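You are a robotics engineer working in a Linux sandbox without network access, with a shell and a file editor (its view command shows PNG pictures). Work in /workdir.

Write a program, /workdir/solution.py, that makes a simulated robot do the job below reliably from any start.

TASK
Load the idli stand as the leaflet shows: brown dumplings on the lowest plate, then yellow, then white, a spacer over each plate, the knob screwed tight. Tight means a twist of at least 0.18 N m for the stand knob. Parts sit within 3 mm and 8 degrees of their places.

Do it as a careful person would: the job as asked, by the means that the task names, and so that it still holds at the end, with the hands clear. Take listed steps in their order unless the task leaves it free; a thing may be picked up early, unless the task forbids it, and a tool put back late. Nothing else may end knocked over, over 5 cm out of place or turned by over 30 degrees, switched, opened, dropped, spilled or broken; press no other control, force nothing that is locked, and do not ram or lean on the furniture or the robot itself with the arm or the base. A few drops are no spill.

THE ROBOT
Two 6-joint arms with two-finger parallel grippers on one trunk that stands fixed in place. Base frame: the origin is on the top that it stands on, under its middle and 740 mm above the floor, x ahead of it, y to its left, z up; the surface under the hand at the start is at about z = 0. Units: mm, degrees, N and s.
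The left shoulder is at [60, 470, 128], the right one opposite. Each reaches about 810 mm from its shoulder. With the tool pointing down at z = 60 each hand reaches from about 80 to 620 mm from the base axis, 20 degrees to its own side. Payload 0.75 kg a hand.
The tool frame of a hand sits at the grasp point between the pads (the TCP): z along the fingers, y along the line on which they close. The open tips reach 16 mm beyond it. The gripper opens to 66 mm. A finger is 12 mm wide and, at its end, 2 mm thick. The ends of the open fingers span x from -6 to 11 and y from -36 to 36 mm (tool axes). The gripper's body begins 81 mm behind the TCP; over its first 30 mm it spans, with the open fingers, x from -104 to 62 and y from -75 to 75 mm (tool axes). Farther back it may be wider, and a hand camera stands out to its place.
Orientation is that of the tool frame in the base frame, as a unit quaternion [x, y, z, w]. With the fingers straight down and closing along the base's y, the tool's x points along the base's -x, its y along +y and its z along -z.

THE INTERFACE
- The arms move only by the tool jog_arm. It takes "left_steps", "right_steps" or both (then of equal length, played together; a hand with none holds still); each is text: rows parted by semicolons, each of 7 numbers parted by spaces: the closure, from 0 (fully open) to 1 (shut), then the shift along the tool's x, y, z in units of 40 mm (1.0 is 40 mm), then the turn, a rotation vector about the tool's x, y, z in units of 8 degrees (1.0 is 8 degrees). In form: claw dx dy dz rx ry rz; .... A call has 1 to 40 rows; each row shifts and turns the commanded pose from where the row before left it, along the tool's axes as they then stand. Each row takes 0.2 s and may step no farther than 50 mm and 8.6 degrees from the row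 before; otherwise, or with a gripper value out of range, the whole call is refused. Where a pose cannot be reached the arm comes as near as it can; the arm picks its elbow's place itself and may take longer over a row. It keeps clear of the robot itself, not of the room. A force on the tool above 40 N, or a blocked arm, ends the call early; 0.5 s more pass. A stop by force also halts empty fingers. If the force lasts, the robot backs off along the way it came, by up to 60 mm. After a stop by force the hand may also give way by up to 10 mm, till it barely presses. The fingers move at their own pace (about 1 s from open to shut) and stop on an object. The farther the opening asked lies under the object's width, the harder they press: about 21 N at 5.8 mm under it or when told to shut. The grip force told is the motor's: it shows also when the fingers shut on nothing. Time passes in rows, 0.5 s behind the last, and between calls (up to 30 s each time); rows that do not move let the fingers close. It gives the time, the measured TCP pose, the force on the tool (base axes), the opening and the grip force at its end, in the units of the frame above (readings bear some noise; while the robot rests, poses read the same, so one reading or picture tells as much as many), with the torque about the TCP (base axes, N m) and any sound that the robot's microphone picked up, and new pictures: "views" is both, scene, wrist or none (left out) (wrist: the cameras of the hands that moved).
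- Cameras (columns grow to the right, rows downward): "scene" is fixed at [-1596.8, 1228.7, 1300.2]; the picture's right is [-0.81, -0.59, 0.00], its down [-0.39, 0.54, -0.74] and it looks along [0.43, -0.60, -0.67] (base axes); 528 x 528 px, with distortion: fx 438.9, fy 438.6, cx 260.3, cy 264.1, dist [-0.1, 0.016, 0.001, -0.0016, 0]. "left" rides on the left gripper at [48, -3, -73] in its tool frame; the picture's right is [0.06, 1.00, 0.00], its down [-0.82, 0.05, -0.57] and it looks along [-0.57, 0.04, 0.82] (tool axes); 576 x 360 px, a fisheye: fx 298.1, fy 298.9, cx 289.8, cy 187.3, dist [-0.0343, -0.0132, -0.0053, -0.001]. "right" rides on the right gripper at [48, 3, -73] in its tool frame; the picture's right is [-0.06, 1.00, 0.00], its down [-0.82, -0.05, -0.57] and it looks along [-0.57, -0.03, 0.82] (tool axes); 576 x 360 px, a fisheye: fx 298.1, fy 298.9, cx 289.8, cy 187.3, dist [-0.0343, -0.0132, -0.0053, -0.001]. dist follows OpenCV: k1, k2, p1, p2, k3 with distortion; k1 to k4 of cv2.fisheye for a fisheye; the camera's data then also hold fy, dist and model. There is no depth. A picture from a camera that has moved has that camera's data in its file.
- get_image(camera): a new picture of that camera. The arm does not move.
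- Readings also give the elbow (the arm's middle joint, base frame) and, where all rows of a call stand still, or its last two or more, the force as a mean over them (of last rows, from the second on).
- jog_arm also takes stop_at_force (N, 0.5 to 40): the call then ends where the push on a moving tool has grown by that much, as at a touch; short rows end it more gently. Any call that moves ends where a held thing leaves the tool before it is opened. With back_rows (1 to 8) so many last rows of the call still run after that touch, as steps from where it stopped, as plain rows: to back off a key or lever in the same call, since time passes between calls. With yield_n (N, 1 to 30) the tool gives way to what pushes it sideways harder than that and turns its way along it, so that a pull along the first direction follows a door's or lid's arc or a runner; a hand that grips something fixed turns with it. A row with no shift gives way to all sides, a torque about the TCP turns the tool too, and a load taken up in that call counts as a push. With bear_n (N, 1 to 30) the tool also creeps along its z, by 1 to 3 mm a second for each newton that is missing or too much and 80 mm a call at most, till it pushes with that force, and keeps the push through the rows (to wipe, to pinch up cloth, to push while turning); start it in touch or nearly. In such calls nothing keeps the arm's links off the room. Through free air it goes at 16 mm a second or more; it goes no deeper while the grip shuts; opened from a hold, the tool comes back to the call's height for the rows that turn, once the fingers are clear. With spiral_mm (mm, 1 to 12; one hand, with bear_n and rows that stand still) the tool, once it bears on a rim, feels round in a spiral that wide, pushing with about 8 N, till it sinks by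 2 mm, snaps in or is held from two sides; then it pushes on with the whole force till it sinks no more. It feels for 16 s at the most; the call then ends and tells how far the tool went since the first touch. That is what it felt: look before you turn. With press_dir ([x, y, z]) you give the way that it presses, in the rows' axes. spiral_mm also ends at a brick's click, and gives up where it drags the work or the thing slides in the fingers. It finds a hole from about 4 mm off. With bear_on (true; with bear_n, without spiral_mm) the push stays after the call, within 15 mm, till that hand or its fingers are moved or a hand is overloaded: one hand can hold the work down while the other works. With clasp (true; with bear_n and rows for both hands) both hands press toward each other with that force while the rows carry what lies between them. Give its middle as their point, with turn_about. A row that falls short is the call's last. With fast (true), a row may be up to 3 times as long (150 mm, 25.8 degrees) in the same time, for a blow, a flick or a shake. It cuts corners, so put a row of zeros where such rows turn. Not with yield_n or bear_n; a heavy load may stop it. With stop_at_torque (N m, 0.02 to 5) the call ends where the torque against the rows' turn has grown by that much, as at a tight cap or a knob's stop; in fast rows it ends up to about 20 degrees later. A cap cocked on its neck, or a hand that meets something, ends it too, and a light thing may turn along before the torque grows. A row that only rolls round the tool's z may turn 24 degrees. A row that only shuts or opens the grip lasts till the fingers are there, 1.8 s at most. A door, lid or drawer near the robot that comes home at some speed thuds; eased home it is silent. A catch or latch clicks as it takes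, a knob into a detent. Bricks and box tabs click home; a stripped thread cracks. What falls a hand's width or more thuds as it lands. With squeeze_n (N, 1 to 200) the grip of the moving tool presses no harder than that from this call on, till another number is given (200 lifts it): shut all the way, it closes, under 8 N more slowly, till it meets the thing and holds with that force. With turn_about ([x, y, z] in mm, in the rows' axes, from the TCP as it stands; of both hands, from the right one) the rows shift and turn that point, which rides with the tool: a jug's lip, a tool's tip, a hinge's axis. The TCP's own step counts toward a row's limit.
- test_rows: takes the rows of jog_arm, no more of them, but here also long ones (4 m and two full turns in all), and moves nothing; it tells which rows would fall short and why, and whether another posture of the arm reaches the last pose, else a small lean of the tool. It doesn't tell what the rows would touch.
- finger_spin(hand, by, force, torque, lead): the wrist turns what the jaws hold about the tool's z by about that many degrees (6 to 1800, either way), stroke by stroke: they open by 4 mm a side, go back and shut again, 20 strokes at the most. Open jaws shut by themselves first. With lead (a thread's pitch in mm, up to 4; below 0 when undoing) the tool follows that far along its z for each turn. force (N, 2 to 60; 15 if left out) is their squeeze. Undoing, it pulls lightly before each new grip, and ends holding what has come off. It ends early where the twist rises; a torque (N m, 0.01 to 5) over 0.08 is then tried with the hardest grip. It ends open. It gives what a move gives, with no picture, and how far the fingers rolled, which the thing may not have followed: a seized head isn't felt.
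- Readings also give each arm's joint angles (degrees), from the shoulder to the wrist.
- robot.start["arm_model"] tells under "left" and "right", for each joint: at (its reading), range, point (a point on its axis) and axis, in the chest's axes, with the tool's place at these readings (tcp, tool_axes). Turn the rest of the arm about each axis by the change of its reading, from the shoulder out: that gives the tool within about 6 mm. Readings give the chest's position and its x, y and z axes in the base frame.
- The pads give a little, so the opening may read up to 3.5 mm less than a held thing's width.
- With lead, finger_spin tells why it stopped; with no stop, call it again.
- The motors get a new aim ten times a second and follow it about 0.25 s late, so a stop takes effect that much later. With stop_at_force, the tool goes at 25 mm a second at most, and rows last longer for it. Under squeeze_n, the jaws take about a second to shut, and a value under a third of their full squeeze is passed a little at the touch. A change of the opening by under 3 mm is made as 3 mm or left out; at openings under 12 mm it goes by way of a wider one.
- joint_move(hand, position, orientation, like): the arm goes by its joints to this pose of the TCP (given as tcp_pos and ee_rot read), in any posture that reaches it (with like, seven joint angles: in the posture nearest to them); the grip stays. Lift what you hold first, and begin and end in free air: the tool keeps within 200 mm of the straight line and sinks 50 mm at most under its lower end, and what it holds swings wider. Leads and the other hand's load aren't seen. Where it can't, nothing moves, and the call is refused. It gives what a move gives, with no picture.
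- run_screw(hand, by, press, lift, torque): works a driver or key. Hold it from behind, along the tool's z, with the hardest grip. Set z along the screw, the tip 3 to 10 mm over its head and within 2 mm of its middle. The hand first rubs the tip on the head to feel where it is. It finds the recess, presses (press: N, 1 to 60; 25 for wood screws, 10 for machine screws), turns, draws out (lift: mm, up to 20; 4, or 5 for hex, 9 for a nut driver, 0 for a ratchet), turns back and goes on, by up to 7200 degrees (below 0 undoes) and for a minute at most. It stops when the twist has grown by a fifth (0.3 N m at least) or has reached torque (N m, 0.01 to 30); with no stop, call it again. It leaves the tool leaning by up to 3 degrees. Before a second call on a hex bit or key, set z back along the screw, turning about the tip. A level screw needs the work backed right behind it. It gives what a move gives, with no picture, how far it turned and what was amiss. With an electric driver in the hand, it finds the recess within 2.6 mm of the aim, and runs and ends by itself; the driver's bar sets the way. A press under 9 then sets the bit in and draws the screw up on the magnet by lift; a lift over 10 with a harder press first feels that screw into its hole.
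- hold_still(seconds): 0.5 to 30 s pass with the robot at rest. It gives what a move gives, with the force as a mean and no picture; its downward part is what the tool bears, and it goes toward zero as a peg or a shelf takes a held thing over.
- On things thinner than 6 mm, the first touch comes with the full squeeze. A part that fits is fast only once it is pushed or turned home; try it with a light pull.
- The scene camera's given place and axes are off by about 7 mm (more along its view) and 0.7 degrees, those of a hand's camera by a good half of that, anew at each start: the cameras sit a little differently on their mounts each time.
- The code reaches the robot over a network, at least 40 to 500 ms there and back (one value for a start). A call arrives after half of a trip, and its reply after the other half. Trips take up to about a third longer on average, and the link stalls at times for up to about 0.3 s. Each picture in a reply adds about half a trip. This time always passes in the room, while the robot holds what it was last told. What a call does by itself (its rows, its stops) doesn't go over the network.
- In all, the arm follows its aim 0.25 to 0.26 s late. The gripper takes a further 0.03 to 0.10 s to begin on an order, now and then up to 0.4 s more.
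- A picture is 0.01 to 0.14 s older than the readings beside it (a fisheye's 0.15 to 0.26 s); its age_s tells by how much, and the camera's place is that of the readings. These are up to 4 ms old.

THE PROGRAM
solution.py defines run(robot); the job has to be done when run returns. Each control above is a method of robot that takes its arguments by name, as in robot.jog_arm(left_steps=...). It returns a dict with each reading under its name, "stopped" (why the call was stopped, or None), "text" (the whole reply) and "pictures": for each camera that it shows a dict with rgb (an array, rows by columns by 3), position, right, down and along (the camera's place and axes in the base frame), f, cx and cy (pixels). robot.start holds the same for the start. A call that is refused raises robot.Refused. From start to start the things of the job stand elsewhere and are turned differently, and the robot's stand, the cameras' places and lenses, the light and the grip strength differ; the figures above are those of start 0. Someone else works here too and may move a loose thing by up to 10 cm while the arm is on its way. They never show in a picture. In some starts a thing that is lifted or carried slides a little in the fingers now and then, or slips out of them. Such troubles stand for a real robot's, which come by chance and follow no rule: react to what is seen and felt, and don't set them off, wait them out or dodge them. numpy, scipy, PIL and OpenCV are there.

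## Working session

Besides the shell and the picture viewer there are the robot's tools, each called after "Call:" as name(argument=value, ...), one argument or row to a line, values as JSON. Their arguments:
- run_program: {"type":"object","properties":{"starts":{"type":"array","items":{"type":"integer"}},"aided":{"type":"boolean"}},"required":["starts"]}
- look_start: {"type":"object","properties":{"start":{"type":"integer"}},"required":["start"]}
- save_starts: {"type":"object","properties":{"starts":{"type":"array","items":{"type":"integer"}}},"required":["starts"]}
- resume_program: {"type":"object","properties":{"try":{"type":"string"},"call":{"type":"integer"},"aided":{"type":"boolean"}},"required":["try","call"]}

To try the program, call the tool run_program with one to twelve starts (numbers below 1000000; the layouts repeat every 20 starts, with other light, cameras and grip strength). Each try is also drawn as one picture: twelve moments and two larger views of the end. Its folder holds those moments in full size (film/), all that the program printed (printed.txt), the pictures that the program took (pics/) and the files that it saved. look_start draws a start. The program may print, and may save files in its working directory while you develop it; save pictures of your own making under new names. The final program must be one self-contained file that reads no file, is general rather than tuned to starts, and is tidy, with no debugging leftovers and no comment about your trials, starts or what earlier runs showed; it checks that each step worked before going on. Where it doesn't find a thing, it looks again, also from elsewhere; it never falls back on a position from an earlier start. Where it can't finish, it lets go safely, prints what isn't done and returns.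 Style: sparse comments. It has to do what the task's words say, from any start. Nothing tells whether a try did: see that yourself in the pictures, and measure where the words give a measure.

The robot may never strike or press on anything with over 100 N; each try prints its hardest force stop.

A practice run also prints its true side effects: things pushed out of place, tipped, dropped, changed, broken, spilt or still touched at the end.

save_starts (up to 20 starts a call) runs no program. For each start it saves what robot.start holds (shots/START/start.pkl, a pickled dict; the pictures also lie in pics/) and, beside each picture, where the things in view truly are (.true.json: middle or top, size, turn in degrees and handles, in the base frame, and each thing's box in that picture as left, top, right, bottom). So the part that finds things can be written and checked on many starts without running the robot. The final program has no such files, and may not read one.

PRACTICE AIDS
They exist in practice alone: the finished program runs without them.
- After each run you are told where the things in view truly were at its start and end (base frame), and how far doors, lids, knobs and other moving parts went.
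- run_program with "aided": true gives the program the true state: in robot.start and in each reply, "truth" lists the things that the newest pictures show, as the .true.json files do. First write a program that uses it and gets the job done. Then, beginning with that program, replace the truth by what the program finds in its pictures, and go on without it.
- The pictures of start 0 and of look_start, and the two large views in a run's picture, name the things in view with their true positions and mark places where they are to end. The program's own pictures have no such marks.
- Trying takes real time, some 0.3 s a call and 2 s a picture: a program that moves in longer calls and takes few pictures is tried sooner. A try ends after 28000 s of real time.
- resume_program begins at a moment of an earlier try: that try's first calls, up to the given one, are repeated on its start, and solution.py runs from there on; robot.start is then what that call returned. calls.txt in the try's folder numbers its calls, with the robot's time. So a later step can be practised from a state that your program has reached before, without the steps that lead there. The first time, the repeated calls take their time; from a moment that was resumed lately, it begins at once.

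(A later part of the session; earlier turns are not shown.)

View /workdir/tmp/m513.png

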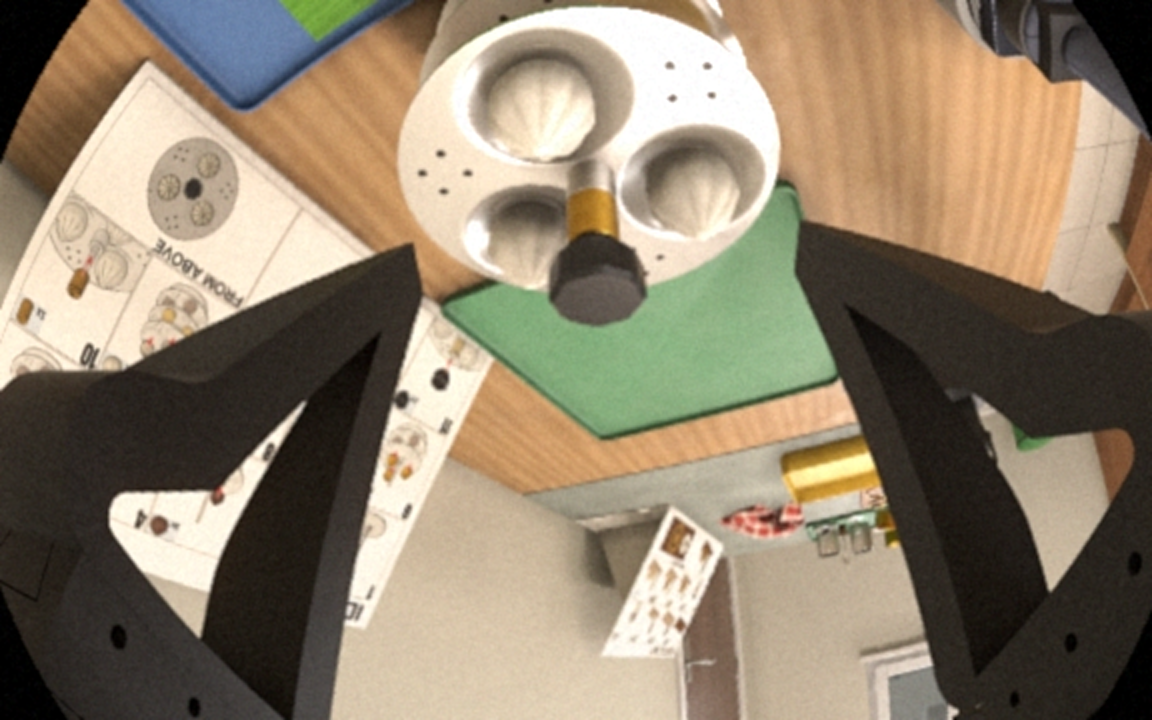

